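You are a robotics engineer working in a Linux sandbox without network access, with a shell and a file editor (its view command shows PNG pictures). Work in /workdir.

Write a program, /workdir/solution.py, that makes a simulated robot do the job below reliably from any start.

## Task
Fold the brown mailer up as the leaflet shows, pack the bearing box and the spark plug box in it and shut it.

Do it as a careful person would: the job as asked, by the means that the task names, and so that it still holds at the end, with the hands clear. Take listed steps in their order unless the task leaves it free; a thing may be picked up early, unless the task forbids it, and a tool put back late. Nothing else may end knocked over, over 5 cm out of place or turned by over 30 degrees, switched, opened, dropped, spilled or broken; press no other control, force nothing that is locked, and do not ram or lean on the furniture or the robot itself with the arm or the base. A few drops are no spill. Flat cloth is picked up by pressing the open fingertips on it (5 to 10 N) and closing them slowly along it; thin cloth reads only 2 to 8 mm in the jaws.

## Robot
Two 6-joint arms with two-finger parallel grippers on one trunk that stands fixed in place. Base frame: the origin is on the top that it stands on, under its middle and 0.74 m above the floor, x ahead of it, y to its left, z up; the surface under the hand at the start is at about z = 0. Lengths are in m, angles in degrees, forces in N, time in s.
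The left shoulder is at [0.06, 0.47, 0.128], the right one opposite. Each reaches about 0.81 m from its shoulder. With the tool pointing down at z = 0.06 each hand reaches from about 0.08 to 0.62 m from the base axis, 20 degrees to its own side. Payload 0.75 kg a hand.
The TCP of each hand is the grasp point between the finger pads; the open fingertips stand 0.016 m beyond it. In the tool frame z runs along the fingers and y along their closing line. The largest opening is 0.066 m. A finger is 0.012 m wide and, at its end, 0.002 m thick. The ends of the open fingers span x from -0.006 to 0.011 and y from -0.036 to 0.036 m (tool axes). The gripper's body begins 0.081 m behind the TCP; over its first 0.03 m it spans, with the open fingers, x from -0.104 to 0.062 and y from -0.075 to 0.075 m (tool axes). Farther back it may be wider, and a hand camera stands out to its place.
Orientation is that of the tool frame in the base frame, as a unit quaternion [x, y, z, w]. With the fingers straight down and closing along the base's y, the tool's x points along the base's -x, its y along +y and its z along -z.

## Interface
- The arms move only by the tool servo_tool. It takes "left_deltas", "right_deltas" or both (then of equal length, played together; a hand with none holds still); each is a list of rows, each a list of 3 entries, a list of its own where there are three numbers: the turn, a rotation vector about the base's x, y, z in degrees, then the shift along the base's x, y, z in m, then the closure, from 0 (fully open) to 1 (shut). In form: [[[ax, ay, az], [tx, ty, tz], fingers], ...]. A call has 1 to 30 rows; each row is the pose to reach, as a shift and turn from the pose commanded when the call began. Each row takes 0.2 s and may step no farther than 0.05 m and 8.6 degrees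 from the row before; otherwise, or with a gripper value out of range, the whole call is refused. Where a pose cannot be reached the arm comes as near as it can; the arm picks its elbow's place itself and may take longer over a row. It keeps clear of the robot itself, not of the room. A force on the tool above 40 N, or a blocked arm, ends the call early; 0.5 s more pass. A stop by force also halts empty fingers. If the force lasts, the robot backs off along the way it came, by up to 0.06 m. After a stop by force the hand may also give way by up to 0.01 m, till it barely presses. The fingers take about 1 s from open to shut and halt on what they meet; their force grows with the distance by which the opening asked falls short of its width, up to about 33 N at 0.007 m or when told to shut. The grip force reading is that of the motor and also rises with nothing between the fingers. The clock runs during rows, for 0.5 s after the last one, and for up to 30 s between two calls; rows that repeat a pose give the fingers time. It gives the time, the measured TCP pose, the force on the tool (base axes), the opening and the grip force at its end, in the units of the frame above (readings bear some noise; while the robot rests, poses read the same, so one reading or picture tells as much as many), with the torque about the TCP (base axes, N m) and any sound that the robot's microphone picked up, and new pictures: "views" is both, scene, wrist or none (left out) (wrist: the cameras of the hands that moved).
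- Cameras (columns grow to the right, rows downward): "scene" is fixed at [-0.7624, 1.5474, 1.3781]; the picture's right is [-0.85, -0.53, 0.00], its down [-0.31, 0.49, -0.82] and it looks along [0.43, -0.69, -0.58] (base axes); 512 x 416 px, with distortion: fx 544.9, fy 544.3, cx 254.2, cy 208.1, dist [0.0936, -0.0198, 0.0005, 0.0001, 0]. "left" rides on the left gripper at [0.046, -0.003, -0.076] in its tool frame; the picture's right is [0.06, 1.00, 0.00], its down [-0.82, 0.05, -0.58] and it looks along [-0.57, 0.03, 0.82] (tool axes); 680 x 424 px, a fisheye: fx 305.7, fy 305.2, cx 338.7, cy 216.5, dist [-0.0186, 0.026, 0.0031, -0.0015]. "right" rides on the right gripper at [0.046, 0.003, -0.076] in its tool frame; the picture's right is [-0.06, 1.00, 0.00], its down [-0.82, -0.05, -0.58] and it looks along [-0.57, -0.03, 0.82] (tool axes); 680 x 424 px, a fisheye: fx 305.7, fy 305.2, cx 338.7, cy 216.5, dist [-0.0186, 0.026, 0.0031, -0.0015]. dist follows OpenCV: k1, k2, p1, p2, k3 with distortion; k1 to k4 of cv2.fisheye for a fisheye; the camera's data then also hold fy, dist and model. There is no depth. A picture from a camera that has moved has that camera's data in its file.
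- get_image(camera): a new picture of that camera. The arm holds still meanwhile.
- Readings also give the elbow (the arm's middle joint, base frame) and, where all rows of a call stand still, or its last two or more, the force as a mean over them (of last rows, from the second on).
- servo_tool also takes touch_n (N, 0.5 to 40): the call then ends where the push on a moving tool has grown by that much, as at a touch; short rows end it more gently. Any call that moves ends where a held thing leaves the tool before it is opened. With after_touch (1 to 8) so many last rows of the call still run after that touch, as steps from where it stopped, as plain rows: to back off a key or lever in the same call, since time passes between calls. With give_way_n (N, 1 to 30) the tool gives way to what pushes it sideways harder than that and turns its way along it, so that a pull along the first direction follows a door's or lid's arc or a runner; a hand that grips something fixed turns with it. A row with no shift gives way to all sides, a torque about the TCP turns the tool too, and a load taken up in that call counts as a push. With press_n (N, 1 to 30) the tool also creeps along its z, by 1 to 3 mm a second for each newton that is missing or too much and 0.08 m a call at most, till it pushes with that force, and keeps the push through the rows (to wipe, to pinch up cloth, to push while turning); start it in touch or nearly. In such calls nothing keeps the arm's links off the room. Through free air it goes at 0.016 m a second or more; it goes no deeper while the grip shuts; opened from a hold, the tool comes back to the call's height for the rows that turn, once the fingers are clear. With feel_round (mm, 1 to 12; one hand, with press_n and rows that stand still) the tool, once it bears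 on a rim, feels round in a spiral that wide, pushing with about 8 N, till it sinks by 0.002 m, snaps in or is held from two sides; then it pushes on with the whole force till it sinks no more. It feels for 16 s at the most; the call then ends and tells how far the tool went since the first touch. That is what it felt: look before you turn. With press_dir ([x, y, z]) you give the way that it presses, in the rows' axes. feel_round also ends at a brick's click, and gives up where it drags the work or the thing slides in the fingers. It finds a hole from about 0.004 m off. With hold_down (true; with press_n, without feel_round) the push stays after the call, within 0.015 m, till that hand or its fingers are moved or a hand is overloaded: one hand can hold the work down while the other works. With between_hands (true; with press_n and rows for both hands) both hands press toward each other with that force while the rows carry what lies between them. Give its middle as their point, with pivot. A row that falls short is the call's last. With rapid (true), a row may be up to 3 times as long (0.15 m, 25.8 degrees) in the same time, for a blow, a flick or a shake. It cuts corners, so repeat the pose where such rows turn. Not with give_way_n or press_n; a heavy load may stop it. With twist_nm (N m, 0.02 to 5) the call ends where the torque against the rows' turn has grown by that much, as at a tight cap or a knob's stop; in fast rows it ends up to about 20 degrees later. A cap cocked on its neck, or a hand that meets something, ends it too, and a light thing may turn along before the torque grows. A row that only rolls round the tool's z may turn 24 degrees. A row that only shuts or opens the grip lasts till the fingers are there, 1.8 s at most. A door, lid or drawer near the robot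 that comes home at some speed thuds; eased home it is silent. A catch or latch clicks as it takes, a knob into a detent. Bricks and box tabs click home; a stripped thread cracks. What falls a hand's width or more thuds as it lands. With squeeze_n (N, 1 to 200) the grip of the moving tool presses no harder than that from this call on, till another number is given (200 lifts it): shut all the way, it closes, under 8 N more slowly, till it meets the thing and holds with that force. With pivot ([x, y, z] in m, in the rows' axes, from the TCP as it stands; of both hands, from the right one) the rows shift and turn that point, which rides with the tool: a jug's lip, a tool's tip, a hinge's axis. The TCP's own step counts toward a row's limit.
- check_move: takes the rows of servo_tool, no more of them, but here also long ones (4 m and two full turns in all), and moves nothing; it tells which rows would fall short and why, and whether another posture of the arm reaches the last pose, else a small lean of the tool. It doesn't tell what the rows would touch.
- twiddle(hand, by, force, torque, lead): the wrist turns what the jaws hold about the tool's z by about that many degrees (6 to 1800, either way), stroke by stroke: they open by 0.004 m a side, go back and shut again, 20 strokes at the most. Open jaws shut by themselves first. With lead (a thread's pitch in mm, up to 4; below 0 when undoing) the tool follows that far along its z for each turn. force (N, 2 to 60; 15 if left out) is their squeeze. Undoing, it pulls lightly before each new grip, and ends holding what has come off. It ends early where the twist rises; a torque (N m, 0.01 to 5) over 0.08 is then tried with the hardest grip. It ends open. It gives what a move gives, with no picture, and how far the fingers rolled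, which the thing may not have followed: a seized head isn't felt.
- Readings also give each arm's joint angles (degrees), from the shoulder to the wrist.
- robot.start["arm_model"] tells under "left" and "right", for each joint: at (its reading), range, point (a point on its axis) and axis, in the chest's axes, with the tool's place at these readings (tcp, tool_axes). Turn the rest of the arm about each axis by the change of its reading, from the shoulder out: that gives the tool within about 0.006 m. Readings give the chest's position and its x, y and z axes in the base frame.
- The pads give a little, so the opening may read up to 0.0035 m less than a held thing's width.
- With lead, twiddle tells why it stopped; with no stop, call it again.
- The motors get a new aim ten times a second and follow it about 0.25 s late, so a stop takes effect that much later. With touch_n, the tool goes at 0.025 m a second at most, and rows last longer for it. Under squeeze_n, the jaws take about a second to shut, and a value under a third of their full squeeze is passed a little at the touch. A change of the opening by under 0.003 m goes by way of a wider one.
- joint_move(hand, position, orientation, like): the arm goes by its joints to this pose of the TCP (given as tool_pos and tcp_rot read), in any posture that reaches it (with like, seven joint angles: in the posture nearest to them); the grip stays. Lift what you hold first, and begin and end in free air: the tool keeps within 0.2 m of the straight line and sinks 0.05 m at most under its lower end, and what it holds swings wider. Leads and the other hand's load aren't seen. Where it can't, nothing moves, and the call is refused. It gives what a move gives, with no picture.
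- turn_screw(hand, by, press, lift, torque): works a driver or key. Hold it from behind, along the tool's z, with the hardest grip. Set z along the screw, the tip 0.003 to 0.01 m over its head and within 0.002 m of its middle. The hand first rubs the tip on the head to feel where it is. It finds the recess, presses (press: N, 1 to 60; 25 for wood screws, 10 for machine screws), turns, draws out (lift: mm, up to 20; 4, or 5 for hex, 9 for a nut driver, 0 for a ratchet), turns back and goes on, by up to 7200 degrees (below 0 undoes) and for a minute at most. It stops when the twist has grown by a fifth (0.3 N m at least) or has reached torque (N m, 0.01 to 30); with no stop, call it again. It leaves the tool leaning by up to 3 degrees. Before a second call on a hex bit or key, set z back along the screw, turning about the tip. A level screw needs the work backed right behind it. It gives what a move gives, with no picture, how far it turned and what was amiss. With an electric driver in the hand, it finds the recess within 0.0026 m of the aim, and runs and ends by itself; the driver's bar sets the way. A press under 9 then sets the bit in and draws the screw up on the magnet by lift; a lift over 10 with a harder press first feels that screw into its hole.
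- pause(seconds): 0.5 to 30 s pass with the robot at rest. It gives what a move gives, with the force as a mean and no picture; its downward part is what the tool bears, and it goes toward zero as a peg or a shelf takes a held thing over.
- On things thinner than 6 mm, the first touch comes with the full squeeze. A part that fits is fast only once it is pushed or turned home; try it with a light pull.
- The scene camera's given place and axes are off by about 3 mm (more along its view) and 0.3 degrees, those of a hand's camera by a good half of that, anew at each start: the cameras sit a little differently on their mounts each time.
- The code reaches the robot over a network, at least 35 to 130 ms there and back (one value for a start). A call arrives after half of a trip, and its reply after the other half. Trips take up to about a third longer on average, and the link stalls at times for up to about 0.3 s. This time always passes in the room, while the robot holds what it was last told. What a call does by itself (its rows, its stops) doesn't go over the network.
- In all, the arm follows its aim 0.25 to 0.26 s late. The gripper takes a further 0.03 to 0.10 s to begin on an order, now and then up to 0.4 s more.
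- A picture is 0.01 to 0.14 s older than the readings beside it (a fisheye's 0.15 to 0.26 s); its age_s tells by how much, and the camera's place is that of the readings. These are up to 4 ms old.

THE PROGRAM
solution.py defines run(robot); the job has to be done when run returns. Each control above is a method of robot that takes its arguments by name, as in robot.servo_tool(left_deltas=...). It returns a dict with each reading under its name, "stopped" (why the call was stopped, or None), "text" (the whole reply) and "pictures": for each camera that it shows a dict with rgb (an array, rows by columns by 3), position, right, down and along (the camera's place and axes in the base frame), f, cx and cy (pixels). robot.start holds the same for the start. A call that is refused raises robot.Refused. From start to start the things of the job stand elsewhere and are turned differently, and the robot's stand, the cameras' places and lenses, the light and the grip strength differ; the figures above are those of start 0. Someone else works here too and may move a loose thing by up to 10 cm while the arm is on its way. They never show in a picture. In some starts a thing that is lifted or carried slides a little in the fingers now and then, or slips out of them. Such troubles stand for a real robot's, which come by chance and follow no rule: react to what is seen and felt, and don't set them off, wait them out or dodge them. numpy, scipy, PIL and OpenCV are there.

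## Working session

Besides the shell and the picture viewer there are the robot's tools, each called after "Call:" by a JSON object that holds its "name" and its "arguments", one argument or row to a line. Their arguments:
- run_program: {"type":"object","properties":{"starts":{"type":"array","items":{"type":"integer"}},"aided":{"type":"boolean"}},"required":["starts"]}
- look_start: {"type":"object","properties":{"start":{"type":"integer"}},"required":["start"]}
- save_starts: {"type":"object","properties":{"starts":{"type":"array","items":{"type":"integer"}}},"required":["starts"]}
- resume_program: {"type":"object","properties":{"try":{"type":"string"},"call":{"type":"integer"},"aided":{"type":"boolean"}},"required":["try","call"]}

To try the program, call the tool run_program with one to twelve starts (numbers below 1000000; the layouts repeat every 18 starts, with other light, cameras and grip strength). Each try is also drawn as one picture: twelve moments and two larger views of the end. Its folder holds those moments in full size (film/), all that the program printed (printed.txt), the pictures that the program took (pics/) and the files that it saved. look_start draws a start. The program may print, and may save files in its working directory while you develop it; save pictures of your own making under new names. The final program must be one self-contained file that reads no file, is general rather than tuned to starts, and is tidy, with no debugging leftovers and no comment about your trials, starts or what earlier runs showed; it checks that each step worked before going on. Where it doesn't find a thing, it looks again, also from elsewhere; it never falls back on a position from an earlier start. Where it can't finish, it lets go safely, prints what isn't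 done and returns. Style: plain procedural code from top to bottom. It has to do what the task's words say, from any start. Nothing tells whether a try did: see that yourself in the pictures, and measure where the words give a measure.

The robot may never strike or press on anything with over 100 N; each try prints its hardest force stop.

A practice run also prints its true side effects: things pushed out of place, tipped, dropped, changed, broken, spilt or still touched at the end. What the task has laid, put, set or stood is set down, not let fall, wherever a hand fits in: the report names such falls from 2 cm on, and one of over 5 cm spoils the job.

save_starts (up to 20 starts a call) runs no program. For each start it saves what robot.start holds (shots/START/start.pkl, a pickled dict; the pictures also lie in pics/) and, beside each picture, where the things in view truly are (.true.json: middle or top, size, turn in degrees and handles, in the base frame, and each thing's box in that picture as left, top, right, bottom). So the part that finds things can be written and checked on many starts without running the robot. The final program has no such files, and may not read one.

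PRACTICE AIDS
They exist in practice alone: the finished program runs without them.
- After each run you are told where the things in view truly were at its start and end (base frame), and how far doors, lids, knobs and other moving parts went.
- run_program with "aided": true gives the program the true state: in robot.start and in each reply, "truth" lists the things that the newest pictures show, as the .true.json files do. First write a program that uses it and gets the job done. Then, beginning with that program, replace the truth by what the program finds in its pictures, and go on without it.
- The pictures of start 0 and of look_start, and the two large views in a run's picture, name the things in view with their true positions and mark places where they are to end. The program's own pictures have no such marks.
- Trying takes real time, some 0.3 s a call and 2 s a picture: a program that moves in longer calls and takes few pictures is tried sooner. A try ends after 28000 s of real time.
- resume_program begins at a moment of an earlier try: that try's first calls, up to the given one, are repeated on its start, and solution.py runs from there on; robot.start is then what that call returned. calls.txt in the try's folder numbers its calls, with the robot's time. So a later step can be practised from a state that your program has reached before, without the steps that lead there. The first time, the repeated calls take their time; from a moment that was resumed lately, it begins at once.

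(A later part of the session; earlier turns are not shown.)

Call:
{"name": "run_program", "arguments": {
  "starts": [98,96,108,109,110,111,112,113,114,115,116,117]
}}

```text
start 98: the program ran to its end; ended at 1500 s after 564 calls; force stops 0; side effects: none; picture: runs/109_start98/film.png
truly, at the start (base frame, m): brown mailer middle [0.155, -0.017, 0.002], turned 119.0 degrees; bearing box middle [0.186, 0.308, 0.009], turned 11.0 degrees; brown mailer inside top [0.151, -0.019, 0.003], turned 119.0 degrees; spark plug box middle [0.136, -0.276, 0.011], turned 136.0 degrees; brown mailer left front ear middle [0.287, -0.074, 0.002], turned to -0.0 degrees (shut 90.0, open 0.0); brown mailer left inner wall middle [0.25, -0.186, 0.002], turned to 0.0 degrees (shut 90.0, open 0.0); brown mailer left wall top middle [0.233, -0.156, 0.002], turned to 0.0 degrees (shut 90.0, open 0.0); brown mailer left outer wall middle [0.216, -0.126, 0.002], turned to -0.0 degrees (shut 90.0, open 0.0); brown mailer front wall middle [0.231, 0.026, 0.002], turned to 0.0 degrees (shut 90.0, open 0.0); brown mailer right front ear middle [0.173, 0.126, 0.002], turned to -0.0 degrees (shut 90.0, open 0.0); brown mailer left back ear middle [0.136, -0.16, 0.002], turned to 0.0 degrees (shut 90.0, open 0.0); brown mailer right outer wall middle [0.093, 0.092, 0.002], turned to -0.0 degrees (shut 90.0, open 0.0); brown mailer back wall middle [0.078, -0.06, 0.002], turned to -0.0 degrees (shut 90.0, open 0.0); brown mailer right wall top middle [0.076, 0.122, 0.002], turned to 0.0 degrees (shut 90.0, open 0.0); brown mailer left lid wing middle [0.054, -0.195, 0.002], turned to 0.0 degrees (shut 90.0, open 0.0); brown mailer right inner wall middle [0.059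, 0.152, 0.002], turned to 0.0 degrees (shut 90.0, open 0.0)
truly, at the end (base frame, m): brown mailer left wall top middle [0.246, 0.093, 0.065], turned to 80.8 degrees (shut 90.0, open 0.0); brown mailer right wall top middle [0.248, -0.087, 0.065], turned to 83.4 degrees (shut 90.0, open 0.0); brown mailer left outer wall middle [0.246, 0.097, 0.033], turned to 89.6 degrees (shut 90.0, open 0.0); brown mailer left lid wing middle [0.248, 0.084, 0.039], turned to 93.1 degrees (shut 90.0, open 0.0); brown mailer left inner wall middle [0.246, 0.09, 0.035], turned to 98.4 degrees (shut 90.0, open 0.0); brown mailer right outer wall middle [0.248, -0.09, 0.033], turned to 89.6 degrees (shut 90.0, open 0.0); brown mailer right lid wing middle [0.249, -0.078, 0.039], turned to 92.9 degrees (shut 90.0, open 0.0); brown mailer right inner wall middle [0.248, -0.083, 0.034], turned to 95.9 degrees (shut 90.0, open 0.0); brown mailer lid middle [0.248, 0.003, 0.062], turned to 91.6 degrees (shut 90.0, open 0.0); brown mailer front wall middle [0.19, 0.003, 0.033], turned to 89.1 degrees (shut 90.0, open 0.0); brown mailer tuck flap middle [0.194, 0.003, 0.032], turned to 87.9 degrees (shut 90.0, open 0.0); brown mailer back wall middle [0.303, 0.004, 0.033], turned to 90.7 degrees (shut 90.0, open 0.0)
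truly, parts that move: brown mailer left front ear turns from 90 (shut) to 0 (open) degrees: -0 at the start, -28.1 to 149 on the way, 89.5 at the end; brown mailer left inner wall turns from 90 (shut) to 0 (open) degrees: 0 at the start, 0 to 109.5 on the way, 98.4 at the end; brown mailer left wall top turns from 90 (shut) to 0 (open) degrees: 0 at the start, -0.5 to 98.4 on the way, 80.8 at the end; brown mailer left outer wall turns from 90 (shut) to 0 (open) degrees: -0 at the start, -0.1 to 90.5 on the way, 89.6 at the end; brown mailer front wall turns from 90 (shut) to 0 (open) degrees: 0 at the start, 0 to 147.1 on the way, 89.1 at the end; brown mailer right front ear turns from 90 (shut) to 0 (open) degrees: -0 at the start, -28.1 to 150.4 on the way, 89.5 at the end; brown mailer left back ear turns from 90 (shut) to 0 (open) degrees: 0 at the start, -21.5 to 151.7 on the way, 89.5 at the end; brown mailer right outer wall turns from 90 (shut) to 0 (open) degrees: -0 at the start, -0.2 to 90.5 on the way, 89.6 at the end
The mailer is folded, packed and shut.

start 96: the program ran to its end; ended at 1426 s after 550 calls; force stops 0; side effects: none; picture: runs/109_start96/film.png
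truly, at the start (base frame, m): brown mailer middle [0.172, -0.004, 0.002], turned 59.0 degrees; bearing box middle [0.088, 0.333, 0.009], turned -26.0 degrees; brown mailer inside top [0.168, -0.002, 0.003], turned 59.0 degrees; spark plug box middle [0.18, -0.264, 0.011], turned 101.0 degrees; brown mailer front wall middle [0.247, -0.048, 0.002], turned to 0.0 degrees (shut 90.0, open 0.0); brown mailer left front ear middle [0.188, -0.147, 0.002], turned to -0.0 degrees (shut 90.0, open 0.0); brown mailer right front ear middle [0.305, 0.051, 0.002], turned to -0.0 degrees (shut 90.0, open 0.0); brown mailer right inner wall middle [0.27, 0.163, 0.002], turned to 0.0 degrees (shut 90.0, open 0.0); brown mailer right wall top middle [0.253, 0.134, 0.002], turned to 0.0 degrees (shut 90.0, open 0.0); brown mailer right outer wall middle [0.235, 0.104, 0.002], turned to -0.0 degrees (shut 90.0, open 0.0); brown mailer left outer wall middle [0.108, -0.111, 0.002], turned to -0.0 degrees (shut 90.0, open 0.0); brown mailer right back ear middle [0.156, 0.139, 0.002], turned to 0.0 degrees (shut 90.0, open 0.0); brown mailer left wall top middle [0.09, -0.141, 0.002], turned to 0.0 degrees (shut 90.0, open 0.0); brown mailer left inner wall middle [0.073, -0.171, 0.002], turned to 0.0 degrees (shut 90.0, open 0.0); brown mailer back wall middle [0.096, 0.041, 0.002], turned to -0.0 degrees (shut 90.0, open 0.0); brown mailer right lid wing middle [0.075, 0.176, 0.002], turned to 0.0 degrees (shut 90.0, open 0.0)
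truly, at the end (base frame, m): brown mailer left wall top middle [0.252, 0.102, 0.065], turned to 82.7 degrees (shut 90.0, open 0.0); brown mailer right wall top middle [0.251, -0.079, 0.065], turned to 83.4 degrees (shut 90.0, open 0.0); brown mailer left outer wall middle [0.252, 0.105, 0.033], turned to 89.6 degrees (shut 90.0, open 0.0); brown mailer left lid wing middle [0.253, 0.092, 0.039], turned to 94.7 degrees (shut 90.0, open 0.0); brown mailer left inner wall middle [0.252, 0.098, 0.034], turned to 96.6 degrees (shut 90.0, open 0.0); brown mailer right outer wall middle [0.251, -0.082, 0.033], turned to 89.6 degrees (shut 90.0, open 0.0); brown mailer right lid wing middle [0.253, -0.069, 0.039], turned to 94.4 degrees (shut 90.0, open 0.0); brown mailer right inner wall middle [0.251, -0.075, 0.034], turned to 95.9 degrees (shut 90.0, open 0.0); brown mailer lid middle [0.252, 0.012, 0.062], turned to 91.9 degrees (shut 90.0, open 0.0); brown mailer front wall middle [0.194, 0.012, 0.033], turned to 89.1 degrees (shut 90.0, open 0.0); brown mailer tuck flap middle [0.198, 0.012, 0.032], turned to 87.6 degrees (shut 90.0, open 0.0); brown mailer back wall middle [0.308, 0.011, 0.033], turned to 90.4 degrees (shut 90.0, open 0.0)
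truly, parts that move: brown mailer front wall turns from 90 (shut) to 0 (open) degrees: 0 at the start, 0 to 147.1 on the way, 89.1 at the end; brown mailer left front ear turns from 90 (shut) to 0 (open) degrees: -0 at the start, -28 to 152.3 on the way, 89.5 at the end; brown mailer right front ear turns from 90 (shut) to 0 (open) degrees: -0 at the start, -28 to 154.2 on the way, 89.5 at the end; brown mailer right inner wall turns from 90 (shut) to 0 (open) degrees: 0 at the start, 0 to 99.4 on the way, 95.9 at the end; brown mailer right wall top turns from 90 (shut) to 0 (open) degrees: 0 at the start, -0.4 to 97.7 on the way, 83.4 at the end; brown mailer right outer wall turns from 90 (shut) to 0 (open) degrees: -0 at the start, -0.2 to 90.5 on the way, 89.6 at the end; brown mailer left outer wall turns from 90 (shut) to 0 (open) degrees: -0 at the start, -0.1 to 90.5 on the way, 89.6 at the end; brown mailer right back ear turns from 90 (shut) to 0 (open) degrees: 0 at the start, -20.2 to 151 on the way, 89.5 at the end
The mailer is folded, packed and shut.

start 108: the program ran to its end; ended at 1398 s after 521 calls; force stops 0; side effects: none; picture: runs/109_start108/film.png
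truly, at the start (base frame, m): brown mailer middle [0.187, 0.042, 0.002], turned -97.0 degrees; bearing box middle [0.244, -0.221, 0.009], turned 7.0 degrees; brown mailer inside top [0.191, 0.041, 0.003], turned -97.0 degrees; spark plug box middle [0.025, 0.25, 0.011], turned 33.0 degrees; brown mailer right back ear middle [0.259, -0.083, 0.002], turned to 0.0 degrees (shut 90.0, open 0.0); brown mailer back wall middle [0.275, 0.031, 0.002], turned to -0.0 degrees (shut 90.0, open 0.0); brown mailer right lid wing middle [0.348, -0.084, 0.002], turned to 0.0 degrees (shut 90.0, open 0.0); brown mailer lid middle [0.361, 0.02, 0.002], turned to -0.0 degrees (shut 90.0, open 0.0); brown mailer right outer wall middle [0.172, -0.083, 0.002], turned to -0.0 degrees (shut 90.0, open 0.0); brown mailer right wall top middle [0.168, -0.117, 0.002], turned to 0.0 degrees (shut 90.0, open 0.0); brown mailer left back ear middle [0.287, 0.145, 0.002], turned to 0.0 degrees (shut 90.0, open 0.0); brown mailer tuck flap middle [0.443, 0.01, 0.002], turned to -0.0 degrees (shut 90.0, open 0.0); brown mailer left wall top middle [0.207, 0.2, 0.002], turned to 0.0 degrees (shut 90.0, open 0.0); brown mailer right inner wall middle [0.164, -0.151, 0.002], turned to 0.0 degrees (shut 90.0, open 0.0); brown mailer left inner wall middle [0.211, 0.234, 0.002], turned to 0.0 degrees (shut 90.0, open 0.0); brown mailer left outer wall middle [0.202, 0.166, 0.002], turned to -0.0 degrees (shut 90.0, open 0.0)
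truly, at the end (base frame, m): brown mailer left wall top middle [0.259, 0.093, 0.065], turned to 84.5 degrees (shut 90.0, open 0.0); brown mailer right wall top middle [0.253, -0.087, 0.065], turned to 81.5 degrees (shut 90.0, open 0.0); brown mailer left outer wall middle [0.259, 0.096, 0.033], turned to 89.6 degrees (shut 90.0, open 0.0); brown mailer left lid wing middle [0.26, 0.083, 0.039], turned to 94.3 degrees (shut 90.0, open 0.0); brown mailer left inner wall middle [0.259, 0.089, 0.034], turned to 94.8 degrees (shut 90.0, open 0.0); brown mailer right outer wall middle [0.253, -0.091, 0.033], turned to 89.6 degrees (shut 90.0, open 0.0); brown mailer right lid wing middle [0.255, -0.077, 0.039], turned to 94.2 degrees (shut 90.0, open 0.0); brown mailer right inner wall middle [0.253, -0.083, 0.035], turned to 97.8 degrees (shut 90.0, open 0.0); brown mailer lid middle [0.257, 0.003, 0.062], turned to 91.4 degrees (shut 90.0, open 0.0); brown mailer front wall middle [0.199, 0.005, 0.033], turned to 89.1 degrees (shut 90.0, open 0.0); brown mailer tuck flap middle [0.202, 0.005, 0.032], turned to 88.1 degrees (shut 90.0, open 0.0); brown mailer back wall middle [0.312, 0.001, 0.033], turned to 90.9 degrees (shut 90.0, open 0.0); mailer leaflet middle [0.574, -0.048, 0.133], turned -93.0 degrees
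truly, parts that move: brown mailer right back ear turns from 90 (shut) to 0 (open) degrees: 0 at the start, -21.5 to 150.2 on the way, 89.5 at the end; brown mailer back wall turns from 90 (shut) to 0 (open) degrees: -0 at the start, -0 to 145.6 on the way, 90.9 at the end; brown mailer right lid wing turns from 90 (shut) to 0 (open) degrees: 0 at the start, 0 to 160 on the way, 94.2 at the end; brown mailer lid turns from 90 (shut) to 0 (open) degrees: -0 at the start, -12.7 to 91.6 on the way, 91.4 at the end; brown mailer right outer wall turns from 90 (shut) to 0 (open) degrees: -0 at the start, -0.1 to 90.5 on the way, 89.6 at the end; brown mailer right wall top turns from 90 (shut) to 0 (open) degrees: 0 at the start, -0.4 to 98.3 on the way, 81.5 at the end; brown mailer left back ear turns from 90 (shut) to 0 (open) degrees: 0 at the start, -21.5 to 149.2 on the way, 89.5 at the end; brown mailer tuck flap turns from 90 (shut) to 0 (open) degrees: -0 at the start, -1.7 to 121.6 on the way, 88.1 at the end
The mailer is folded, packed and shut.

start 109: the program ran to its end; ended at 1445 s after 545 calls; force stops 0; side effects: none; picture: runs/109_start109/film.png
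truly, at the start (base frame, m): brown mailer middle [0.131, -0.087, 0.002], turned -85.0 degrees; bearing box middle [0.259, -0.439, 0.009], turned -12.0 degrees; brown mailer inside top [0.135, -0.087, 0.003], turned -85.0 degrees; spark plug box middle [0.105, 0.268, 0.011], turned -83.0 degrees; brown mailer left lid wing middle [0.297, 0.032, 0.002], turned to 0.0 degrees (shut 90.0, open 0.0); brown mailer lid middle [0.305, -0.073, 0.002], turned to -0.0 degrees (shut 90.0, open 0.0); brown mailer left back ear middle [0.208, 0.034, 0.002], turned to 0.0 degrees (shut 90.0, open 0.0); brown mailer back wall middle [0.219, -0.08, 0.002], turned to -0.0 degrees (shut 90.0, open 0.0); brown mailer tuck flap middle [0.388, -0.066, 0.002], turned to -0.0 degrees (shut 90.0, open 0.0); brown mailer right lid wing middle [0.314, -0.178, 0.002], turned to 0.0 degrees (shut 90.0, open 0.0); brown mailer left outer wall middle [0.121, 0.037, 0.002], turned to -0.0 degrees (shut 90.0, open 0.0); mailer leaflet middle [0.542, -0.013, 0.133], turned -92.0 degrees; brown mailer left wall top middle [0.118, 0.072, 0.002], turned to 0.0 degrees (shut 90.0, open 0.0); brown mailer right back ear middle [0.227, -0.195, 0.002], turned to 0.0 degrees (shut 90.0, open 0.0); brown mailer left inner wall middle [0.116, 0.106, 0.002], turned to 0.0 degrees (shut 90.0, open 0.0); brown mailer right outer wall middle [0.141, -0.212, 0.002], turned to -0.0 degrees (shut 90.0, open 0.0)
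truly, at the end (base frame, m): brown mailer left wall top middle [0.237, 0.098, 0.065], turned to 80.6 degrees (shut 90.0, open 0.0); brown mailer right wall top middle [0.24, -0.082, 0.065], turned to 81.9 degrees (shut 90.0, open 0.0); brown mailer left outer wall middle [0.237, 0.102, 0.033], turned to 89.6 degrees (shut 90.0, open 0.0); brown mailer left lid wing middle [0.239, 0.089, 0.039], turned to 93.2 degrees (shut 90.0, open 0.0); brown mailer left inner wall middle [0.237, 0.095, 0.035], turned to 98.7 degrees (shut 90.0, open 0.0); brown mailer right outer wall middle [0.24, -0.085, 0.033], turned to 89.6 degrees (shut 90.0, open 0.0); brown mailer right lid wing middle [0.242, -0.072, 0.039], turned to 93.9 degrees (shut 90.0, open 0.0); brown mailer right inner wall middle [0.24, -0.078, 0.035], turned to 97.3 degrees (shut 90.0, open 0.0); brown mailer lid middle [0.24, 0.008, 0.062], turned to 91.6 degrees (shut 90.0, open 0.0); brown mailer front wall middle [0.182, 0.007, 0.033], turned to 89.1 degrees (shut 90.0, open 0.0); brown mailer tuck flap middle [0.185, 0.007, 0.032], turned to 88.0 degrees (shut 90.0, open 0.0); brown mailer back wall middle [0.295, 0.009, 0.033], turned to 90.7 degrees (shut 90.0, open 0.0); mailer leaflet middle [0.542, -0.013, 0.133], turned -92.0 degrees
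truly, parts that move: brown mailer left lid wing turns from 90 (shut) to 0 (open) degrees: 0 at the start, -1.4 to 160.7 on the way, 93.2 at the end; brown mailer lid turns from 90 (shut) to 0 (open) degrees: -0 at the start, -12.7 to 91.7 on the way, 91.6 at the end; brown mailer left back ear turns from 90 (shut) to 0 (open) degrees: 0 at the start, -22.8 to 150.3 on the way, 89.5 at the end; brown mailer back wall turns from 90 (shut) to 0 (open) degrees: -0 at the start, -0 to 146.1 on the way, 90.7 at the end; brown mailer tuck flap turns from 90 (shut) to 0 (open) degrees: -0 at the start, -0 to 124 on the way, 88 at the end; brown mailer right lid wing turns from 90 (shut) to 0 (open) degrees: 0 at the start, 0 to 162.4 on the way, 93.9 at the end; brown mailer left outer wall turns from 90 (shut) to 0 (open) degrees: -0 at the start, -0.1 to 90.4 on the way, 89.6 at the end; brown mailer left wall top turns from 90 (shut) to 0 (open) degrees: 0 at the start, -0.4 to 97.9 on the way, 80.6 at the end
The mailer is folded, packed and shut.

start 110: the program ran to its end; ended at 1546 s after 596 calls; force stops 0; side effects: none; picture: runs/109_start110/film.png
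truly, at the start (base frame, m): brown mailer middle [0.179, 0.071, 0.002], turned 113.0 degrees; bearing box middle [0.228, 0.32, 0.009], turned -46.0 degrees; brown mailer inside top [0.175, 0.07, 0.003], turned 113.0 degrees; spark plug box middle [0.179, -0.283, 0.011], turned 137.0 degrees; brown mailer left front ear middle [0.304, -0.001, 0.002], turned to -0.0 degrees (shut 90.0, open 0.0); brown mailer left wall top middle [0.242, -0.076, 0.002], turned to 0.0 degrees (shut 90.0, open 0.0); brown mailer left outer wall middle [0.228, -0.044, 0.002], turned to -0.0 degrees (shut 90.0, open 0.0); brown mailer left inner wall middle [0.255, -0.107, 0.002], turned to 0.0 degrees (shut 90.0, open 0.0); brown mailer left back ear middle [0.144, -0.068, 0.002], turned to 0.0 degrees (shut 90.0, open 0.0); brown mailer front wall middle [0.26, 0.106, 0.002], turned to 0.0 degrees (shut 90.0, open 0.0); brown mailer right front ear middle [0.214, 0.211, 0.002], turned to -0.0 degrees (shut 90.0, open 0.0); brown mailer back wall middle [0.098, 0.037, 0.002], turned to -0.0 degrees (shut 90.0, open 0.0); brown mailer left lid wing middle [0.059, -0.094, 0.002], turned to 0.0 degrees (shut 90.0, open 0.0); brown mailer right outer wall middle [0.13, 0.186, 0.002], turned to -0.0 degrees (shut 90.0, open 0.0); brown mailer right wall top middle [0.117, 0.219, 0.002], turned to 0.0 degrees (shut 90.0, open 0.0); brown mailer right inner wall middle [0.103, 0.25, 0.002], turned to 0.0 degrees (shut 90.0, open 0.0)
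truly, at the end (base frame, m): brown mailer left wall top middle [0.257, 0.098, 0.065], turned to 83.0 degrees (shut 90.0, open 0.0); brown mailer right wall top middle [0.251, -0.083, 0.065], turned to 82.8 degrees (shut 90.0, open 0.0); brown mailer left outer wall middle [0.257, 0.101, 0.033], turned to 89.6 degrees (shut 90.0, open 0.0); brown mailer left lid wing middle [0.259, 0.087, 0.039], turned to 94.6 degrees (shut 90.0, open 0.0); brown mailer left inner wall middle [0.257, 0.094, 0.034], turned to 96.3 degrees (shut 90.0, open 0.0); brown mailer right outer wall middle [0.25, -0.086, 0.033], turned to 89.6 degrees (shut 90.0, open 0.0); brown mailer right lid wing middle [0.253, -0.074, 0.039], turned to 91.7 degrees (shut 90.0, open 0.0); brown mailer right inner wall middle [0.251, -0.079, 0.034], turned to 96.5 degrees (shut 90.0, open 0.0); brown mailer lid middle [0.255, 0.007, 0.062], turned to 91.9 degrees (shut 90.0, open 0.0); brown mailer front wall middle [0.197, 0.01, 0.033], turned to 89.1 degrees (shut 90.0, open 0.0); brown mailer tuck flap middle [0.2, 0.009, 0.032], turned to 87.6 degrees (shut 90.0, open 0.0); brown mailer back wall middle [0.31, 0.005, 0.033], turned to 90.4 degrees (shut 90.0, open 0.0)
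truly, parts that move: brown mailer left front ear turns from 90 (shut) to 0 (open) degrees: -0 at the start, -27.9 to 153.2 on the way, 89.5 at the end; brown mailer left wall top turns from 90 (shut) to 0 (open) degrees: 0 at the start, -0.4 to 98 on the way, 83 at the end; brown mailer left outer wall turns from 90 (shut) to 0 (open) degrees: -0 at the start, -0.1 to 90.4 on the way, 89.6 at the end; brown mailer left inner wall turns from 90 (shut) to 0 (open) degrees: 0 at the start, 0 to 99.4 on the way, 96.3 at the end; brown mailer left back ear turns from 90 (shut) to 0 (open) degrees: 0 at the start, -23.2 to 152.6 on the way, 89.5 at the end; brown mailer front wall turns from 90 (shut) to 0 (open) degrees: 0 at the start, 0 to 147.1 on the way, 89.1 at the end; brown mailer right front ear turns from 90 (shut) to 0 (open) degrees: -0 at the start, -27.9 to 149.8 on the way, 89.5 at the end; brown mailer back wall turns from 90 (shut) to 0 (open) degrees: -0 at the start, -0 to 146.2 on the way, 90.4 at the end
move the bearing box aside: the bearing box is not between the fingers
The mailer is folded, packed and shut.

start 111: the program ran to its end; ended at 1399 s after 522 calls; force stops 0; side effects: none; picture: runs/109_start111/film.png
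truly, at the start (base frame, m): brown mailer middle [0.171, 0.003, 0.002], turned -102.0 degrees; bearing box middle [0.237, -0.275, 0.009], turned -1.0 degrees; brown mailer inside top [0.175, 0.003, 0.003], turned -102.0 degrees; spark plug box middle [0.206, 0.303, 0.011], turned 139.0 degrees; brown mailer right lid wing middle [0.32, -0.136, 0.002], turned to 0.0 degrees (shut 90.0, open 0.0); brown mailer left lid wing middle [0.364, 0.069, 0.002], turned to 0.0 degrees (shut 90.0, open 0.0); mailer leaflet middle [0.55, -0.058, 0.133], turned -97.0 degrees; brown mailer left back ear middle [0.28, 0.098, 0.002], turned to 0.0 degrees (shut 90.0, open 0.0); brown mailer tuck flap middle [0.423, -0.051, 0.002], turned to -0.0 degrees (shut 90.0, open 0.0); brown mailer lid middle [0.342, -0.033, 0.002], turned to -0.0 degrees (shut 90.0, open 0.0); brown mailer right back ear middle [0.232, -0.127, 0.002], turned to 0.0 degrees (shut 90.0, open 0.0); brown mailer left inner wall middle [0.212, 0.193, 0.002], turned to 0.0 degrees (shut 90.0, open 0.0); brown mailer left wall top middle [0.205, 0.16, 0.002], turned to 0.0 degrees (shut 90.0, open 0.0); brown mailer left outer wall middle [0.197, 0.126, 0.002], turned to -0.0 degrees (shut 90.0, open 0.0); brown mailer back wall middle [0.257, -0.015, 0.002], turned to -0.0 degrees (shut 90.0, open 0.0); brown mailer right outer wall middle [0.145, -0.119, 0.002], turned to -0.0 degrees (shut 90.0, open 0.0)
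truly, at the end (base frame, m): brown mailer right wall top middle [0.246, -0.092, 0.065], turned to 82.9 degrees (shut 90.0, open 0.0); brown mailer left wall top middle [0.25, 0.088, 0.065], turned to 81.8 degrees (shut 90.0, open 0.0); brown mailer right outer wall middle [0.246, -0.096, 0.033], turned to 89.6 degrees (shut 90.0, open 0.0); brown mailer left outer wall middle [0.25, 0.091, 0.033], turned to 89.6 degrees (shut 90.0, open 0.0); brown mailer left lid wing middle [0.252, 0.079, 0.039], turned to 92.8 degrees (shut 90.0, open 0.0); brown mailer right lid wing middle [0.248, -0.083, 0.039], turned to 92.6 degrees (shut 90.0, open 0.0); brown mailer left inner wall middle [0.25, 0.084, 0.035], turned to 97.5 degrees (shut 90.0, open 0.0); brown mailer right inner wall middle [0.246, -0.089, 0.034], turned to 96.4 degrees (shut 90.0, open 0.0); brown mailer lid middle [0.25, -0.002, 0.062], turned to 92.1 degrees (shut 90.0, open 0.0); brown mailer front wall middle [0.191, -0.001, 0.033], turned to 89.1 degrees (shut 90.0, open 0.0); brown mailer tuck flap middle [0.195, -0.001, 0.032], turned to 87.4 degrees (shut 90.0, open 0.0); brown mailer back wall middle [0.305, -0.003, 0.033], turned to 90.3 degrees (shut 90.0, open 0.0); mailer leaflet middle [0.55, -0.058, 0.133], turned -97.0 degrees
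truly, parts that move: brown mailer right lid wing turns from 90 (shut) to 0 (open) degrees: 0 at the start, 0 to 159.9 on the way, 92.6 at the end; brown mailer left lid wing turns from 90 (shut) to 0 (open) degrees: 0 at the start, -0.8 to 162.6 on the way, 92.8 at the end; brown mailer left back ear turns from 90 (shut) to 0 (open) degrees: 0 at the start, -23.4 to 151.1 on the way, 89.5 at the end; brown mailer tuck flap turns from 90 (shut) to 0 (open) degrees: -0 at the start, -0.6 to 120.7 on the way, 87.4 at the end; brown mailer lid turns from 90 (shut) to 0 (open) degrees: -0 at the start, -13 to 92.2 on the way, 92.1 at the end; brown mailer right back ear turns from 90 (shut) to 0 (open) degrees: 0 at the start, -23.4 to 151.2 on the way, 89.5 at the end; brown mailer left inner wall turns from 90 (shut) to 0 (open) degrees: 0 at the start, 0 to 106.7 on the way, 97.5 at the end; brown mailer left wall top turns from 90 (shut) to 0 (open) degrees: 0 at the start, -0.4 to 97.9 on the way, 81.8 at the end
The mailer is folded, packed and shut.

start 112: the program ran to its end; ended at 1447 s after 529 calls; force stops 0; side effects: none; picture: runs/109_start112/film.png
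truly, at the start (base frame, m): brown mailer middle [0.175, 0.114, 0.002], turned 61.0 degrees; bearing box middle [0.279, 0.446, 0.009], turned -125.0 degrees; brown mailer inside top [0.172, 0.116, 0.003], turned 61.0 degrees; spark plug box middle [0.076, -0.227, 0.011], turned 62.0 degrees; brown mailer right inner wall middle [0.27, 0.283, 0.002], turned to 0.0 degrees (shut 90.0, open 0.0); brown mailer right wall top middle [0.254, 0.253, 0.002], turned to 0.0 degrees (shut 90.0, open 0.0); brown mailer right outer wall middle [0.236, 0.223, 0.002], turned to -0.0 degrees (shut 90.0, open 0.0); brown mailer right back ear middle [0.156, 0.257, 0.002], turned to 0.0 degrees (shut 90.0, open 0.0); brown mailer right front ear middle [0.307, 0.172, 0.002], turned to -0.0 degrees (shut 90.0, open 0.0); brown mailer right lid wing middle [0.075, 0.292, 0.002], turned to 0.0 degrees (shut 90.0, open 0.0)
truly, at the end (base frame, m): brown mailer right wall top middle [0.258, -0.088, 0.065], turned to 86.5 degrees (shut 90.0, open 0.0); brown mailer left wall top middle [0.259, 0.092, 0.065], turned to 85.0 degrees (shut 90.0, open 0.0); brown mailer right outer wall middle [0.258, -0.092, 0.033], turned to 89.6 degrees (shut 90.0, open 0.0); brown mailer left outer wall middle [0.259, 0.095, 0.033], turned to 89.6 degrees (shut 90.0, open 0.0); brown mailer right lid wing middle [0.26, -0.079, 0.039], turned to 93.8 degrees (shut 90.0, open 0.0); brown mailer left lid wing middle [0.261, 0.082, 0.039], turned to 94.4 degrees (shut 90.0, open 0.0); brown mailer right inner wall middle [0.258, -0.084, 0.034], turned to 92.8 degrees (shut 90.0, open 0.0); brown mailer left inner wall middle [0.259, 0.088, 0.034], turned to 94.3 degrees (shut 90.0, open 0.0); brown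 mailer lid middle [0.26, 0.002, 0.062], turned to 92.0 degrees (shut 90.0, open 0.0); brown mailer front wall middle [0.201, 0.002, 0.033], turned to 89.1 degrees (shut 90.0, open 0.0); brown mailer tuck flap middle [0.205, 0.002, 0.032], turned to 87.5 degrees (shut 90.0, open 0.0); brown mailer back wall middle [0.315, 0.002, 0.033], turned to 90.4 degrees (shut 90.0, open 0.0)
truly, parts that move: brown mailer right inner wall turns from 90 (shut) to 0 (open) degrees: 0 at the start, 0 to 99.7 on the way, 92.8 at the end; brown mailer right wall top turns from 90 (shut) to 0 (open) degrees: 0 at the start, -0.5 to 98.2 on the way, 86.5 at the end; brown mailer right outer wall turns from 90 (shut) to 0 (open) degrees: -0 at the start, -0.2 to 90.5 on the way, 89.6 at the end; brown mailer right back ear turns from 90 (shut) to 0 (open) degrees: 0 at the start, -23.4 to 150.5 on the way, 89.5 at the end; brown mailer right front ear turns from 90 (shut) to 0 (open) degrees: -0 at the start, -24.7 to 152.2 on the way, 89.5 at the end; brown mailer right lid wing turns from 90 (shut) to 0 (open) degrees: 0 at the start, 0 to 159.6 on the way, 93.8 at the end; brown mailer back wall turns from 90 (shut) to 0 (open) degrees: -0 at the start, -0 to 146.2 on the way, 90.4 at the end; brown mailer lid turns from 90 (shut) to 0 (open) degrees: -0 at the start, -11.9 to 92.1 on the way, 92 at the end
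The mailer is folded, packed and shut.

start 113: the program ran to its end; ended at 1221 s after 458 calls; force stops 3, the hardest at 42 N; side effects: none; picture: runs/109_start113/film.png
truly, at the start (base frame, m): brown mailer middle [0.139, -0.062, 0.002], turned 87.0 degrees; bearing box middle [-0.002, 0.259, 0.009], turned -26.0 degrees; brown mailer inside top [0.135, -0.062, 0.003], turned 87.0 degrees; spark plug box middle [0.313, -0.268, 0.011], turned -79.0 degrees; brown mailer right front ear middle [0.232, 0.048, 0.002], turned to -0.0 degrees (shut 90.0, open 0.0); brown mailer front wall middle [0.227, -0.067, 0.002], turned to 0.0 degrees (shut 90.0, open 0.0); brown mailer right wall top middle [0.148, 0.097, 0.002], turned to 0.0 degrees (shut 90.0, open 0.0); brown mailer right outer wall middle [0.146, 0.063, 0.002], turned to -0.0 degrees (shut 90.0, open 0.0); brown mailer right inner wall middle [0.149, 0.132, 0.002], turned to 0.0 degrees (shut 90.0, open 0.0); brown mailer left front ear middle [0.219, -0.182, 0.002], turned to -0.0 degrees (shut 90.0, open 0.0); brown mailer right back ear middle [0.059, 0.057, 0.002], turned to 0.0 degrees (shut 90.0, open 0.0); brown mailer left wall top middle [0.13, -0.222, 0.002], turned to 0.0 degrees (shut 90.0, open 0.0); brown mailer left inner wall middle [0.128, -0.256, 0.002], turned to 0.0 degrees (shut 90.0, open 0.0); brown mailer left outer wall middle [0.132, -0.187, 0.002], turned to -0.0 degrees (shut 90.0, open 0.0); brown mailer back wall middle [0.051, -0.057, 0.002], turned to -0.0 degrees (shut 90.0, open 0.0); brown mailer left back ear middle [0.046, -0.172, 0.002], turned to 0.0 degrees (shut 90.0, open 0.0)
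truly, at the end (base frame, m): brown mailer middle [0.271, -0.019, 0.002], turned -87.0 degrees; bearing box middle [0.242, 0.346, 0.009], turned 91.0 degrees; brown mailer inside top [0.275, -0.019, 0.003], turned -87.0 degrees; spark plug box middle [0.256, -0.344, 0.011], turned -179.0 degrees; brown mailer right lid wing middle [0.335, -0.11, 0.122], turned to 57.1 degrees (shut 90.0, open 0.0); brown mailer right inner wall middle [0.277, -0.131, 0.067], turned to 76.2 degrees (shut 90.0, open 0.0); brown mailer right wall top middle [0.278, -0.157, 0.05], turned to 31.6 degrees (shut 90.0, open 0.0); brown mailer right front ear middle [0.243, -0.111, 0.033], turned to 89.2 degrees (shut 90.0, open 0.0); brown mailer left lid wing middle [0.322, 0.061, 0.122], turned to 101.6 degrees (shut 90.0, open 0.0); brown mailer right outer wall middle [0.277, -0.134, 0.024], turned to 44.9 degrees (shut 90.0, open 0.0); brown mailer tuck flap middle [0.364, -0.014, 0.199], turned to -0.4 degrees (shut 90.0, open 0.0); brown mailer left front ear middle [0.233, 0.07, 0.033], turned to 88.6 degrees (shut 90.0, open 0.0); brown mailer right back ear middle [0.314, -0.112, 0.036], turned to 77.3 degrees (shut 90.0, open 0.0); brown mailer lid middle [0.349, -0.015, 0.118], turned to -0.6 degrees (shut 90.0, open 0.0); brown mailer front wall middle [0.213, -0.022, 0.033], turned to 87.7 degrees (shut 90.0, open 0.0); brown mailer left inner wall middle [0.26, 0.175, 0.002], turned to 0.2 degrees (shut 90.0, open 0.0)
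truly, parts that move: brown mailer right front ear turns from 90 (shut) to 0 (open) degrees: -0 at the start, -27.9 to 152.8 on the way, 89.2 at the end; brown mailer front wall turns from 90 (shut) to 0 (open) degrees: 0 at the start, 0 to 147.1 on the way, 87.7 at the end; brown mailer right wall top turns from 90 (shut) to 0 (open) degrees: 0 at the start, -0.4 to 60.9 on the way, 31.6 at the end; brown mailer right outer wall turns from 90 (shut) to 0 (open) degrees: -0 at the start, -0.1 to 90.5 on the way, 44.9 at the end; brown mailer right inner wall turns from 90 (shut) to 0 (open) degrees: 0 at the start, 0 to 123.1 on the way, 76.2 at the end; brown mailer left front ear turns from 90 (shut) to 0 (open) degrees: -0 at the start, -27.9 to 151.8 on the way, 88.6 at the end; brown mailer right back ear turns from 90 (shut) to 0 (open) degrees: 0 at the start, -19.8 to 133 on the way, 77.3 at the end; brown mailer left wall top turns from 90 (shut) to 0 (open) degrees: 0 at the start, -0.5 to 2.3 on the way, 0.8 at the end
lock the right side: stopped in row 11 (right hand): the force on the tool passed its limit at 40 N (the readings are from after the stop); the commanded pose is now the measured one
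lock the right side: stopped in row 12 (right hand): the force on the tool passed its limit at 40 N (the readings are from after the stop); the commanded pose is now the measured one
lock the right side: stopped in row 12 (right hand): the force on the tool passed its limit at 42 N (the readings are from after the stop); the commanded pose is now the measured one
Stopped: could not lock the right side. Not done: folding the mailer up, packing the bearing box, packing the spark plug box, shutting the lid.

start 114: the program ran to its end; ended at 1462 s after 568 calls; force stops 0; side effects: none; picture: runs/109_start114/film.png
truly, at the start (base frame, m): brown mailer middle [0.172, -0.004, 0.002], turned 59.0 degrees; bearing box middle [0.088, 0.333, 0.009], turned -26.0 degrees; brown mailer inside top [0.168, -0.002, 0.003], turned 59.0 degrees; spark plug box middle [0.18, -0.264, 0.011], turned 101.0 degrees; brown mailer front wall middle [0.247, -0.048, 0.002], turned to 0.0 degrees (shut 90.0, open 0.0); brown mailer right inner wall middle [0.27, 0.163, 0.002], turned to 0.0 degrees (shut 90.0, open 0.0); brown mailer left front ear middle [0.188, -0.147, 0.002], turned to -0.0 degrees (shut 90.0, open 0.0); brown mailer right wall top middle [0.253, 0.134, 0.002], turned to 0.0 degrees (shut 90.0, open 0.0); brown mailer right outer wall middle [0.235, 0.104, 0.002], turned to -0.0 degrees (shut 90.0, open 0.0); brown mailer right front ear middle [0.305, 0.051, 0.002], turned to -0.0 degrees (shut 90.0, open 0.0); brown mailer right back ear middle [0.156, 0.139, 0.002], turned to 0.0 degrees (shut 90.0, open 0.0); brown mailer left outer wall middle [0.108, -0.111, 0.002], turned to -0.0 degrees (shut 90.0, open 0.0); brown mailer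 left wall top middle [0.09, -0.141, 0.002], turned to 0.0 degrees (shut 90.0, open 0.0); brown mailer left inner wall middle [0.073, -0.171, 0.002], turned to 0.0 degrees (shut 90.0, open 0.0); brown mailer right lid wing middle [0.075, 0.176, 0.002], turned to 0.0 degrees (shut 90.0, open 0.0); brown mailer back wall middle [0.096, 0.041, 0.002], turned to -0.0 degrees (shut 90.0, open 0.0)
truly, at the end (base frame, m): brown mailer left wall top middle [0.25, 0.091, 0.065], turned to 83.9 degrees (shut 90.0, open 0.0); brown mailer right wall top middle [0.25, -0.09, 0.065], turned to 84.9 degrees (shut 90.0, open 0.0); brown mailer left outer wall middle [0.25, 0.094, 0.033], turned to 89.6 degrees (shut 90.0, open 0.0); brown mailer right outer wall middle [0.25, -0.093, 0.033], turned to 89.6 degrees (shut 90.0, open 0.0); brown mailer left lid wing middle [0.252, 0.081, 0.039], turned to 94.3 degrees (shut 90.0, open 0.0); brown mailer right lid wing middle [0.252, -0.08, 0.039], turned to 93.3 degrees (shut 90.0, open 0.0); brown mailer left inner wall middle [0.25, 0.087, 0.034], turned to 95.5 degrees (shut 90.0, open 0.0); brown mailer right inner wall middle [0.25, -0.086, 0.034], turned to 94.4 degrees (shut 90.0, open 0.0); brown mailer lid middle [0.251, 0.0, 0.062], turned to 91.8 degrees (shut 90.0, open 0.0); brown mailer front wall middle [0.193, 0.0, 0.033], turned to 89.0 degrees (shut 90.0, open 0.0); brown mailer tuck flap middle [0.197, 0.0, 0.032], turned to 87.7 degrees (shut 90.0, open 0.0); brown mailer back wall middle [0.306, 0.001, 0.033], turned to 90.5 degrees (shut 90.0, open 0.0)
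truly, parts that move: brown mailer front wall turns from 90 (shut) to 0 (open) degrees: 0 at the start, 0 to 146.1 on the way, 89 at the end; brown mailer right inner wall turns from 90 (shut) to 0 (open) degrees: 0 at the start, 0 to 100.2 on the way, 94.4 at the end; brown mailer left front ear turns from 90 (shut) to 0 (open) degrees: -0 at the start, -26.8 to 152.1 on the way, 89.5 at the end; brown mailer right wall top turns from 90 (shut) to 0 (open) degrees: 0 at the start, -0.4 to 98 on the way, 84.9 at the end; brown mailer right outer wall turns from 90 (shut) to 0 (open) degrees: -0 at the start, -0.1 to 90.5 on the way, 89.6 at the end; brown mailer right front ear turns from 90 (shut) to 0 (open) degrees: -0 at the start, -26.8 to 151.9 on the way, 89.5 at the end; brown mailer right back ear turns from 90 (shut) to 0 (open) degrees: 0 at the start, -21 to 150 on the way, 89.5 at the end; brown mailer left outer wall turns from 90 (shut) to 0 (open) degrees: -0 at the start, -0.1 to 90.4 on the way, 89.6 at the end
pack the bearing box: stopped in row 11 (left hand): the held thing left the tool; the commanded pose is now the measured one
The mailer is folded, packed and shut.

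start 115: the program ran to its end; ended at 1281 s after 478 calls; force stops 1, the hardest at 40 N; side effects: none; picture: runs/109_start115/film.png
truly, at the start (base frame, m): brown mailer middle [0.175, 0.055, 0.002], turned 107.0 degrees; bearing box middle [0.296, 0.347, 0.009], turned -43.0 degrees; brown mailer inside top [0.171, 0.053, 0.003], turned 107.0 degrees; spark plug box middle [0.167, -0.367, 0.011], turned 121.0 degrees; brown mailer left front ear middle [0.291, -0.03, 0.002], turned to -0.0 degrees (shut 90.0, open 0.0); brown mailer left inner wall middle [0.232, -0.131, 0.002], turned to 0.0 degrees (shut 90.0, open 0.0); brown mailer left wall top middle [0.222, -0.098, 0.002], turned to 0.0 degrees (shut 90.0, open 0.0); brown mailer left outer wall middle [0.211, -0.065, 0.002], turned to -0.0 degrees (shut 90.0, open 0.0); brown mailer right front ear middle [0.224, 0.19, 0.002], turned to -0.0 degrees (shut 90.0, open 0.0); brown mailer front wall middle [0.259, 0.08, 0.002], turned to 0.0 degrees (shut 90.0, open 0.0); brown mailer right outer wall middle [0.138, 0.174, 0.002], turned to -0.0 degrees (shut 90.0, open 0.0); brown mailer left back ear middle [0.126, -0.081, 0.002], turned to 0.0 degrees (shut 90.0, open 0.0); brown mailer right wall top middle [0.128, 0.207, 0.002], turned to 0.0 degrees (shut 90.0, open 0.0); brown mailer right inner wall middle [0.118, 0.24, 0.002], turned to 0.0 degrees (shut 90.0, open 0.0); brown mailer right back ear middle [0.058, 0.139, 0.002], turned to 0.0 degrees (shut 90.0, open 0.0); brown mailer back wall middle [0.09, 0.029, 0.002], turned to -0.0 degrees (shut 90.0, open 0.0)
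truly, at the end (base frame, m): brown mailer middle [0.253, 0.001, 0.002], turned -87.0 degrees; bearing box middle [0.296, 0.347, 0.009], turned -43.0 degrees; brown mailer inside top [0.257, 0.001, 0.003], turned -87.0 degrees; spark plug box middle [0.167, -0.367, 0.011], turned 121.0 degrees; brown mailer right lid wing middle [0.321, -0.1, 0.12], turned to 19.1 degrees (shut 90.0, open 0.0); brown mailer left lid wing middle [0.319, 0.11, 0.119], turned to -1.1 degrees (shut 90.0, open 0.0); brown mailer right inner wall middle [0.258, -0.11, 0.069], turned to 70.7 degrees (shut 90.0, open 0.0); brown mailer right wall top middle [0.26, -0.137, 0.05], turned to 33.7 degrees (shut 90.0, open 0.0); brown mailer right front ear middle [0.224, -0.091, 0.033], turned to 89.3 degrees (shut 90.0, open 0.0); brown mailer left front ear middle [0.216, 0.09, 0.033], turned to 87.9 degrees (shut 90.0, open 0.0); brown mailer tuck flap middle [0.334, 0.005, 0.201], turned to -0.5 degrees (shut 90.0, open 0.0); brown mailer right outer wall middle [0.259, -0.114, 0.024], turned to 45.9 degrees (shut 90.0, open 0.0); brown mailer left inner wall middle [0.244, 0.195, 0.002], turned to 0.1 degrees (shut 90.0, open 0.0); brown mailer left wall top middle [0.245, 0.161, 0.002], turned to 1.0 degrees (shut 90.0, open 0.0); brown mailer left back ear middle [0.284, 0.093, 0.034], turned to 88.2 degrees (shut 90.0, open 0.0); brown mailer right back ear middle [0.293, -0.091, 0.034], turned to 82.0 degrees (shut 90.0, open 0.0)
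truly, parts that move: brown mailer left front ear turns from 90 (shut) to 0 (open) degrees: -0 at the start, -30.9 to 151 on the way, 87.9 at the end; brown mailer left inner wall turns from 90 (shut) to 0 (open) degrees: 0 at the start, 0 to 0.6 on the way, 0.1 at the end; brown mailer left wall top turns from 90 (shut) to 0 (open) degrees: 0 at the start, -0.5 to 1.4 on the way, 1 at the end; brown mailer left outer wall turns from 90 (shut) to 0 (open) degrees: -0 at the start, -0.3 to 0.8 on the way, 0.1 at the end; brown mailer right front ear turns from 90 (shut) to 0 (open) degrees: -0 at the start, -30.9 to 152.6 on the way, 89.3 at the end; brown mailer front wall turns from 90 (shut) to 0 (open) degrees: 0 at the start, 0 to 147.7 on the way, 87.1 at the end; brown mailer right outer wall turns from 90 (shut) to 0 (open) degrees: -0 at the start, -0.1 to 91 on the way, 45.9 at the end; brown mailer left back ear turns from 90 (shut) to 0 (open) degrees: 0 at the start, -21.4 to 151.7 on the way, 88.2 at the end
lock the right side: stopped in row 12 (right hand): the force on the tool passed its limit at 40 N (the readings are from after the stop); the commanded pose is now the measured one
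Stopped: could not lock the right side. Not done: folding the mailer up, packing the bearing box, packing the spark plug box, shutting the lid.

start 116: the program ran to its end; ended at 1472 s after 563 calls; force stops 0; side effects: none; picture: runs/109_start116/film.png
truly, at the start (base frame, m): brown mailer middle [0.155, -0.017, 0.002], turned 119.0 degrees; bearing box middle [0.186, 0.308, 0.009], turned 11.0 degrees; brown mailer inside top [0.151, -0.019, 0.003], turned 119.0 degrees; spark plug box middle [0.136, -0.276, 0.011], turned 136.0 degrees; brown mailer right front ear middle [0.173, 0.126, 0.002], turned to -0.0 degrees (shut 90.0, open 0.0); brown mailer front wall middle [0.231, 0.026, 0.002], turned to 0.0 degrees (shut 90.0, open 0.0); brown mailer left inner wall middle [0.25, -0.186, 0.002], turned to 0.0 degrees (shut 90.0, open 0.0); brown mailer left wall top middle [0.233, -0.156, 0.002], turned to 0.0 degrees (shut 90.0, open 0.0); brown mailer left front ear middle [0.287, -0.075, 0.002], turned to -0.0 degrees (shut 90.0, open 0.0); brown mailer left outer wall middle [0.216, -0.126, 0.002], turned to -0.0 degrees (shut 90.0, open 0.0); brown mailer left back ear middle [0.136, -0.16, 0.002], turned to 0.0 degrees (shut 90.0, open 0.0); brown mailer right outer wall middle [0.093, 0.092, 0.002], turned to -0.0 degrees (shut 90.0, open 0.0); brown mailer right wall top middle [0.076, 0.122, 0.002], turned to 0.0 degrees (shut 90.0, open 0.0); brown mailer right inner wall middle [0.059, 0.152, 0.002], turned to 0.0 degrees (shut 90.0, open 0.0); brown mailer back wall middle [0.078, -0.06, 0.002], turned to -0.0 degrees (shut 90.0, open 0.0); brown mailer left lid wing middle [0.054, -0.195, 0.002], turned to 0.0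 degrees (shut 90.0, open 0.0)
truly, at the end (base frame, m): brown mailer left wall top middle [0.25, 0.099, 0.065], turned to 84.0 degrees (shut 90.0, open 0.0); brown mailer right wall top middle [0.25, -0.081, 0.065], turned to 84.1 degrees (shut 90.0, open 0.0); brown mailer left outer wall middle [0.25, 0.102, 0.033], turned to 89.6 degrees (shut 90.0, open 0.0); brown mailer left lid wing middle [0.251, 0.09, 0.039], turned to 93.3 degrees (shut 90.0, open 0.0); brown mailer left inner wall middle [0.25, 0.095, 0.034], turned to 95.3 degrees (shut 90.0, open 0.0); brown mailer right outer wall middle [0.25, -0.085, 0.033], turned to 89.6 degrees (shut 90.0, open 0.0); brown mailer right lid wing middle [0.251, -0.072, 0.039], turned to 91.9 degrees (shut 90.0, open 0.0); brown mailer right inner wall middle [0.25, -0.078, 0.034], turned to 95.2 degrees (shut 90.0, open 0.0); brown mailer lid middle [0.251, 0.009, 0.062], turned to 91.6 degrees (shut 90.0, open 0.0); brown mailer front wall middle [0.193, 0.009, 0.033], turned to 89.1 degrees (shut 90.0, open 0.0); brown mailer tuck flap middle [0.196, 0.009, 0.032], turned to 87.9 degrees (shut 90.0, open 0.0); brown mailer back wall middle [0.306, 0.009, 0.033], turned to 90.7 degrees (shut 90.0, open 0.0)
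truly, parts that move: brown mailer right front ear turns from 90 (shut) to 0 (open) degrees: -0 at the start, -27.9 to 152.8 on the way, 89.5 at the end; brown mailer front wall turns from 90 (shut) to 0 (open) degrees: 0 at the start, 0 to 147.1 on the way, 89.1 at the end; brown mailer left inner wall turns from 90 (shut) to 0 (open) degrees: 0 at the start, 0 to 101.7 on the way, 95.3 at the end; brown mailer left wall top turns from 90 (shut) to 0 (open) degrees: 0 at the start, -0.6 to 97.9 on the way, 84 at the end; brown mailer left front ear turns from 90 (shut) to 0 (open) degrees: -0 at the start, -27.9 to 150.2 on the way, 89.5 at the end; brown mailer left outer wall turns from 90 (shut) to 0 (open) degrees: -0 at the start, -0.1 to 90.5 on the way, 89.6 at the end; brown mailer left back ear turns from 90 (shut) to 0 (open) degrees: 0 at the start, -22.1 to 150.9 on the way, 89.5 at the end; brown mailer right outer wall turns from 90 (shut) to 0 (open) degrees: -0 at the start, -0.1 to 90.5 on the way, 89.6 at the end
The mailer is folded, packed and shut.

start 117: the program ran to its end; ended at 1345 s after 512 calls; force stops 0; side effects: none; picture: runs/109_start117/film.png
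truly, at the start (base frame, m): brown mailer middle [0.174, -0.046, 0.002], turned -61.0 degrees; bearing box middle [0.195, -0.375, 0.009], turned 102.0 degrees; brown mailer inside top [0.178, -0.044, 0.003], turned -61.0 degrees; spark plug box middle [0.259, 0.358, 0.011], turned -71.0 degrees; brown mailer lid middle [0.327, 0.039, 0.002], turned to -0.0 degrees (shut 90.0, open 0.0); brown mailer tuck flap middle [0.399, 0.079, 0.002], turned to -0.0 degrees (shut 90.0, open 0.0); brown mailer left lid wing middle [0.276, 0.131, 0.002], turned to 0.0 degrees (shut 90.0, open 0.0); brown mailer right inner wall middle [0.268, -0.216, 0.002], turned to 0.0 degrees (shut 90.0, open 0.0); brown mailer right wall top middle [0.252, -0.186, 0.002], turned to 0.0 degrees (shut 90.0, open 0.0); brown mailer right back ear middle [0.306, -0.104, 0.002], turned to 0.0 degrees (shut 90.0, open 0.0); brown mailer back wall middle [0.251, -0.003, 0.002], turned to -0.0 degrees (shut 90.0, open 0.0); brown mailer right outer wall middle [0.235, -0.155, 0.002], turned to -0.0 degrees (shut 90.0, open 0.0); brown mailer right lid wing middle [0.378, -0.053, 0.002], turned to 0.0 degrees (shut 90.0, open 0.0); brown mailer left back ear middle [0.194, 0.097, 0.002], turned to 0.0 degrees (shut 90.0, open 0.0); mailer leaflet middle [0.575, -0.063, 0.133], turned -98.0 degrees; brown mailer right front ear middle [0.154, -0.189, 0.002], turned to -0.0 degrees (shut 90.0, open 0.0)
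truly, at the end (base frame, m): brown mailer left wall top middle [0.251, 0.1, 0.065], turned to 82.9 degrees (shut 90.0, open 0.0); brown mailer right wall top middle [0.248, -0.08, 0.065], turned to 82.9 degrees (shut 90.0, open 0.0); brown mailer left outer wall middle [0.251, 0.103, 0.033], turned to 89.6 degrees (shut 90.0, open 0.0); brown mailer left lid wing middle [0.252, 0.09, 0.039], turned to 95.2 degrees (shut 90.0, open 0.0); brown mailer left inner wall middle [0.251, 0.096, 0.034], turned to 96.4 degrees (shut 90.0, open 0.0); brown mailer right outer wall middle [0.248, -0.084, 0.033], turned to 89.6 degrees (shut 90.0, open 0.0); brown mailer right lid wing middle [0.25, -0.07, 0.039], turned to 94.4 degrees (shut 90.0, open 0.0); brown mailer right inner wall middle [0.248, -0.076, 0.034], turned to 96.4 degrees (shut 90.0, open 0.0); brown mailer lid middle [0.25, 0.01, 0.062], turned to 92.1 degrees (shut 90.0, open 0.0); brown mailer front wall middle [0.192, 0.011, 0.033], turned to 89.6 degrees (shut 90.0, open 0.0); brown mailer tuck flap middle [0.196, 0.011, 0.032], turned to 87.4 degrees (shut 90.0, open 0.0); brown mailer back wall middle [0.305, 0.009, 0.033], turned to 90.3 degrees (shut 90.0, open 0.0); mailer leaflet middle [0.575, -0.063, 0.133], turned -98.0 degrees
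truly, parts that move: brown mailer lid turns from 90 (shut) to 0 (open) degrees: -0 at the start, -12.6 to 92.2 on the way, 92.1 at the end; brown mailer tuck flap turns from 90 (shut) to 0 (open) degrees: -0 at the start, -1.2 to 114.5 on the way, 87.4 at the end; brown mailer left lid wing turns from 90 (shut) to 0 (open) degrees: 0 at the start, -0.1 to 164.1 on the way, 95.2 at the end; brown mailer right inner wall turns from 90 (shut) to 0 (open) degrees: 0 at the start, 0 to 110 on the way, 96.4 at the end; brown mailer right wall top turns from 90 (shut) to 0 (open) degrees: 0 at the start, -0.4 to 98.2 on the way, 82.9 at the end; brown mailer right back ear turns from 90 (shut) to 0 (open) degrees: 0 at the start, -21.4 to 149.6 on the way, 89.5 at the end; brown mailer back wall turns from 90 (shut) to 0 (open) degrees: -0 at the start, -0 to 145.5 on the way, 90.3 at the end; brown mailer right outer wall turns from 90 (shut) to 0 (open) degrees: -0 at the start, -0.2 to 90.5 on the way, 89.6 at the end
The mailer is folded, packed and shut.
```

```bash
cd /workdir; cat dev/ends.py
```

```text
import sys,glob,cv2,numpy as np
sys.path.insert(0,'dev'); from mont import mont
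ims=[];labs=[]
for d in sorted(glob.glob(f'runs/{sys.argv[1]}_start*')):
    p=sorted(glob.glob(d+'/pics/*.png'),key=lambda f:int(f.split('/')[-1].split('_')[0]))
    for f in (p[-4],p[-2]):
        i=cv2.imread(f)[60:330,190:490]; ims.append(i); labs.append(d.split('_')[-1])
mont(ims,'view/ends.png',6,0.85,labs)
```

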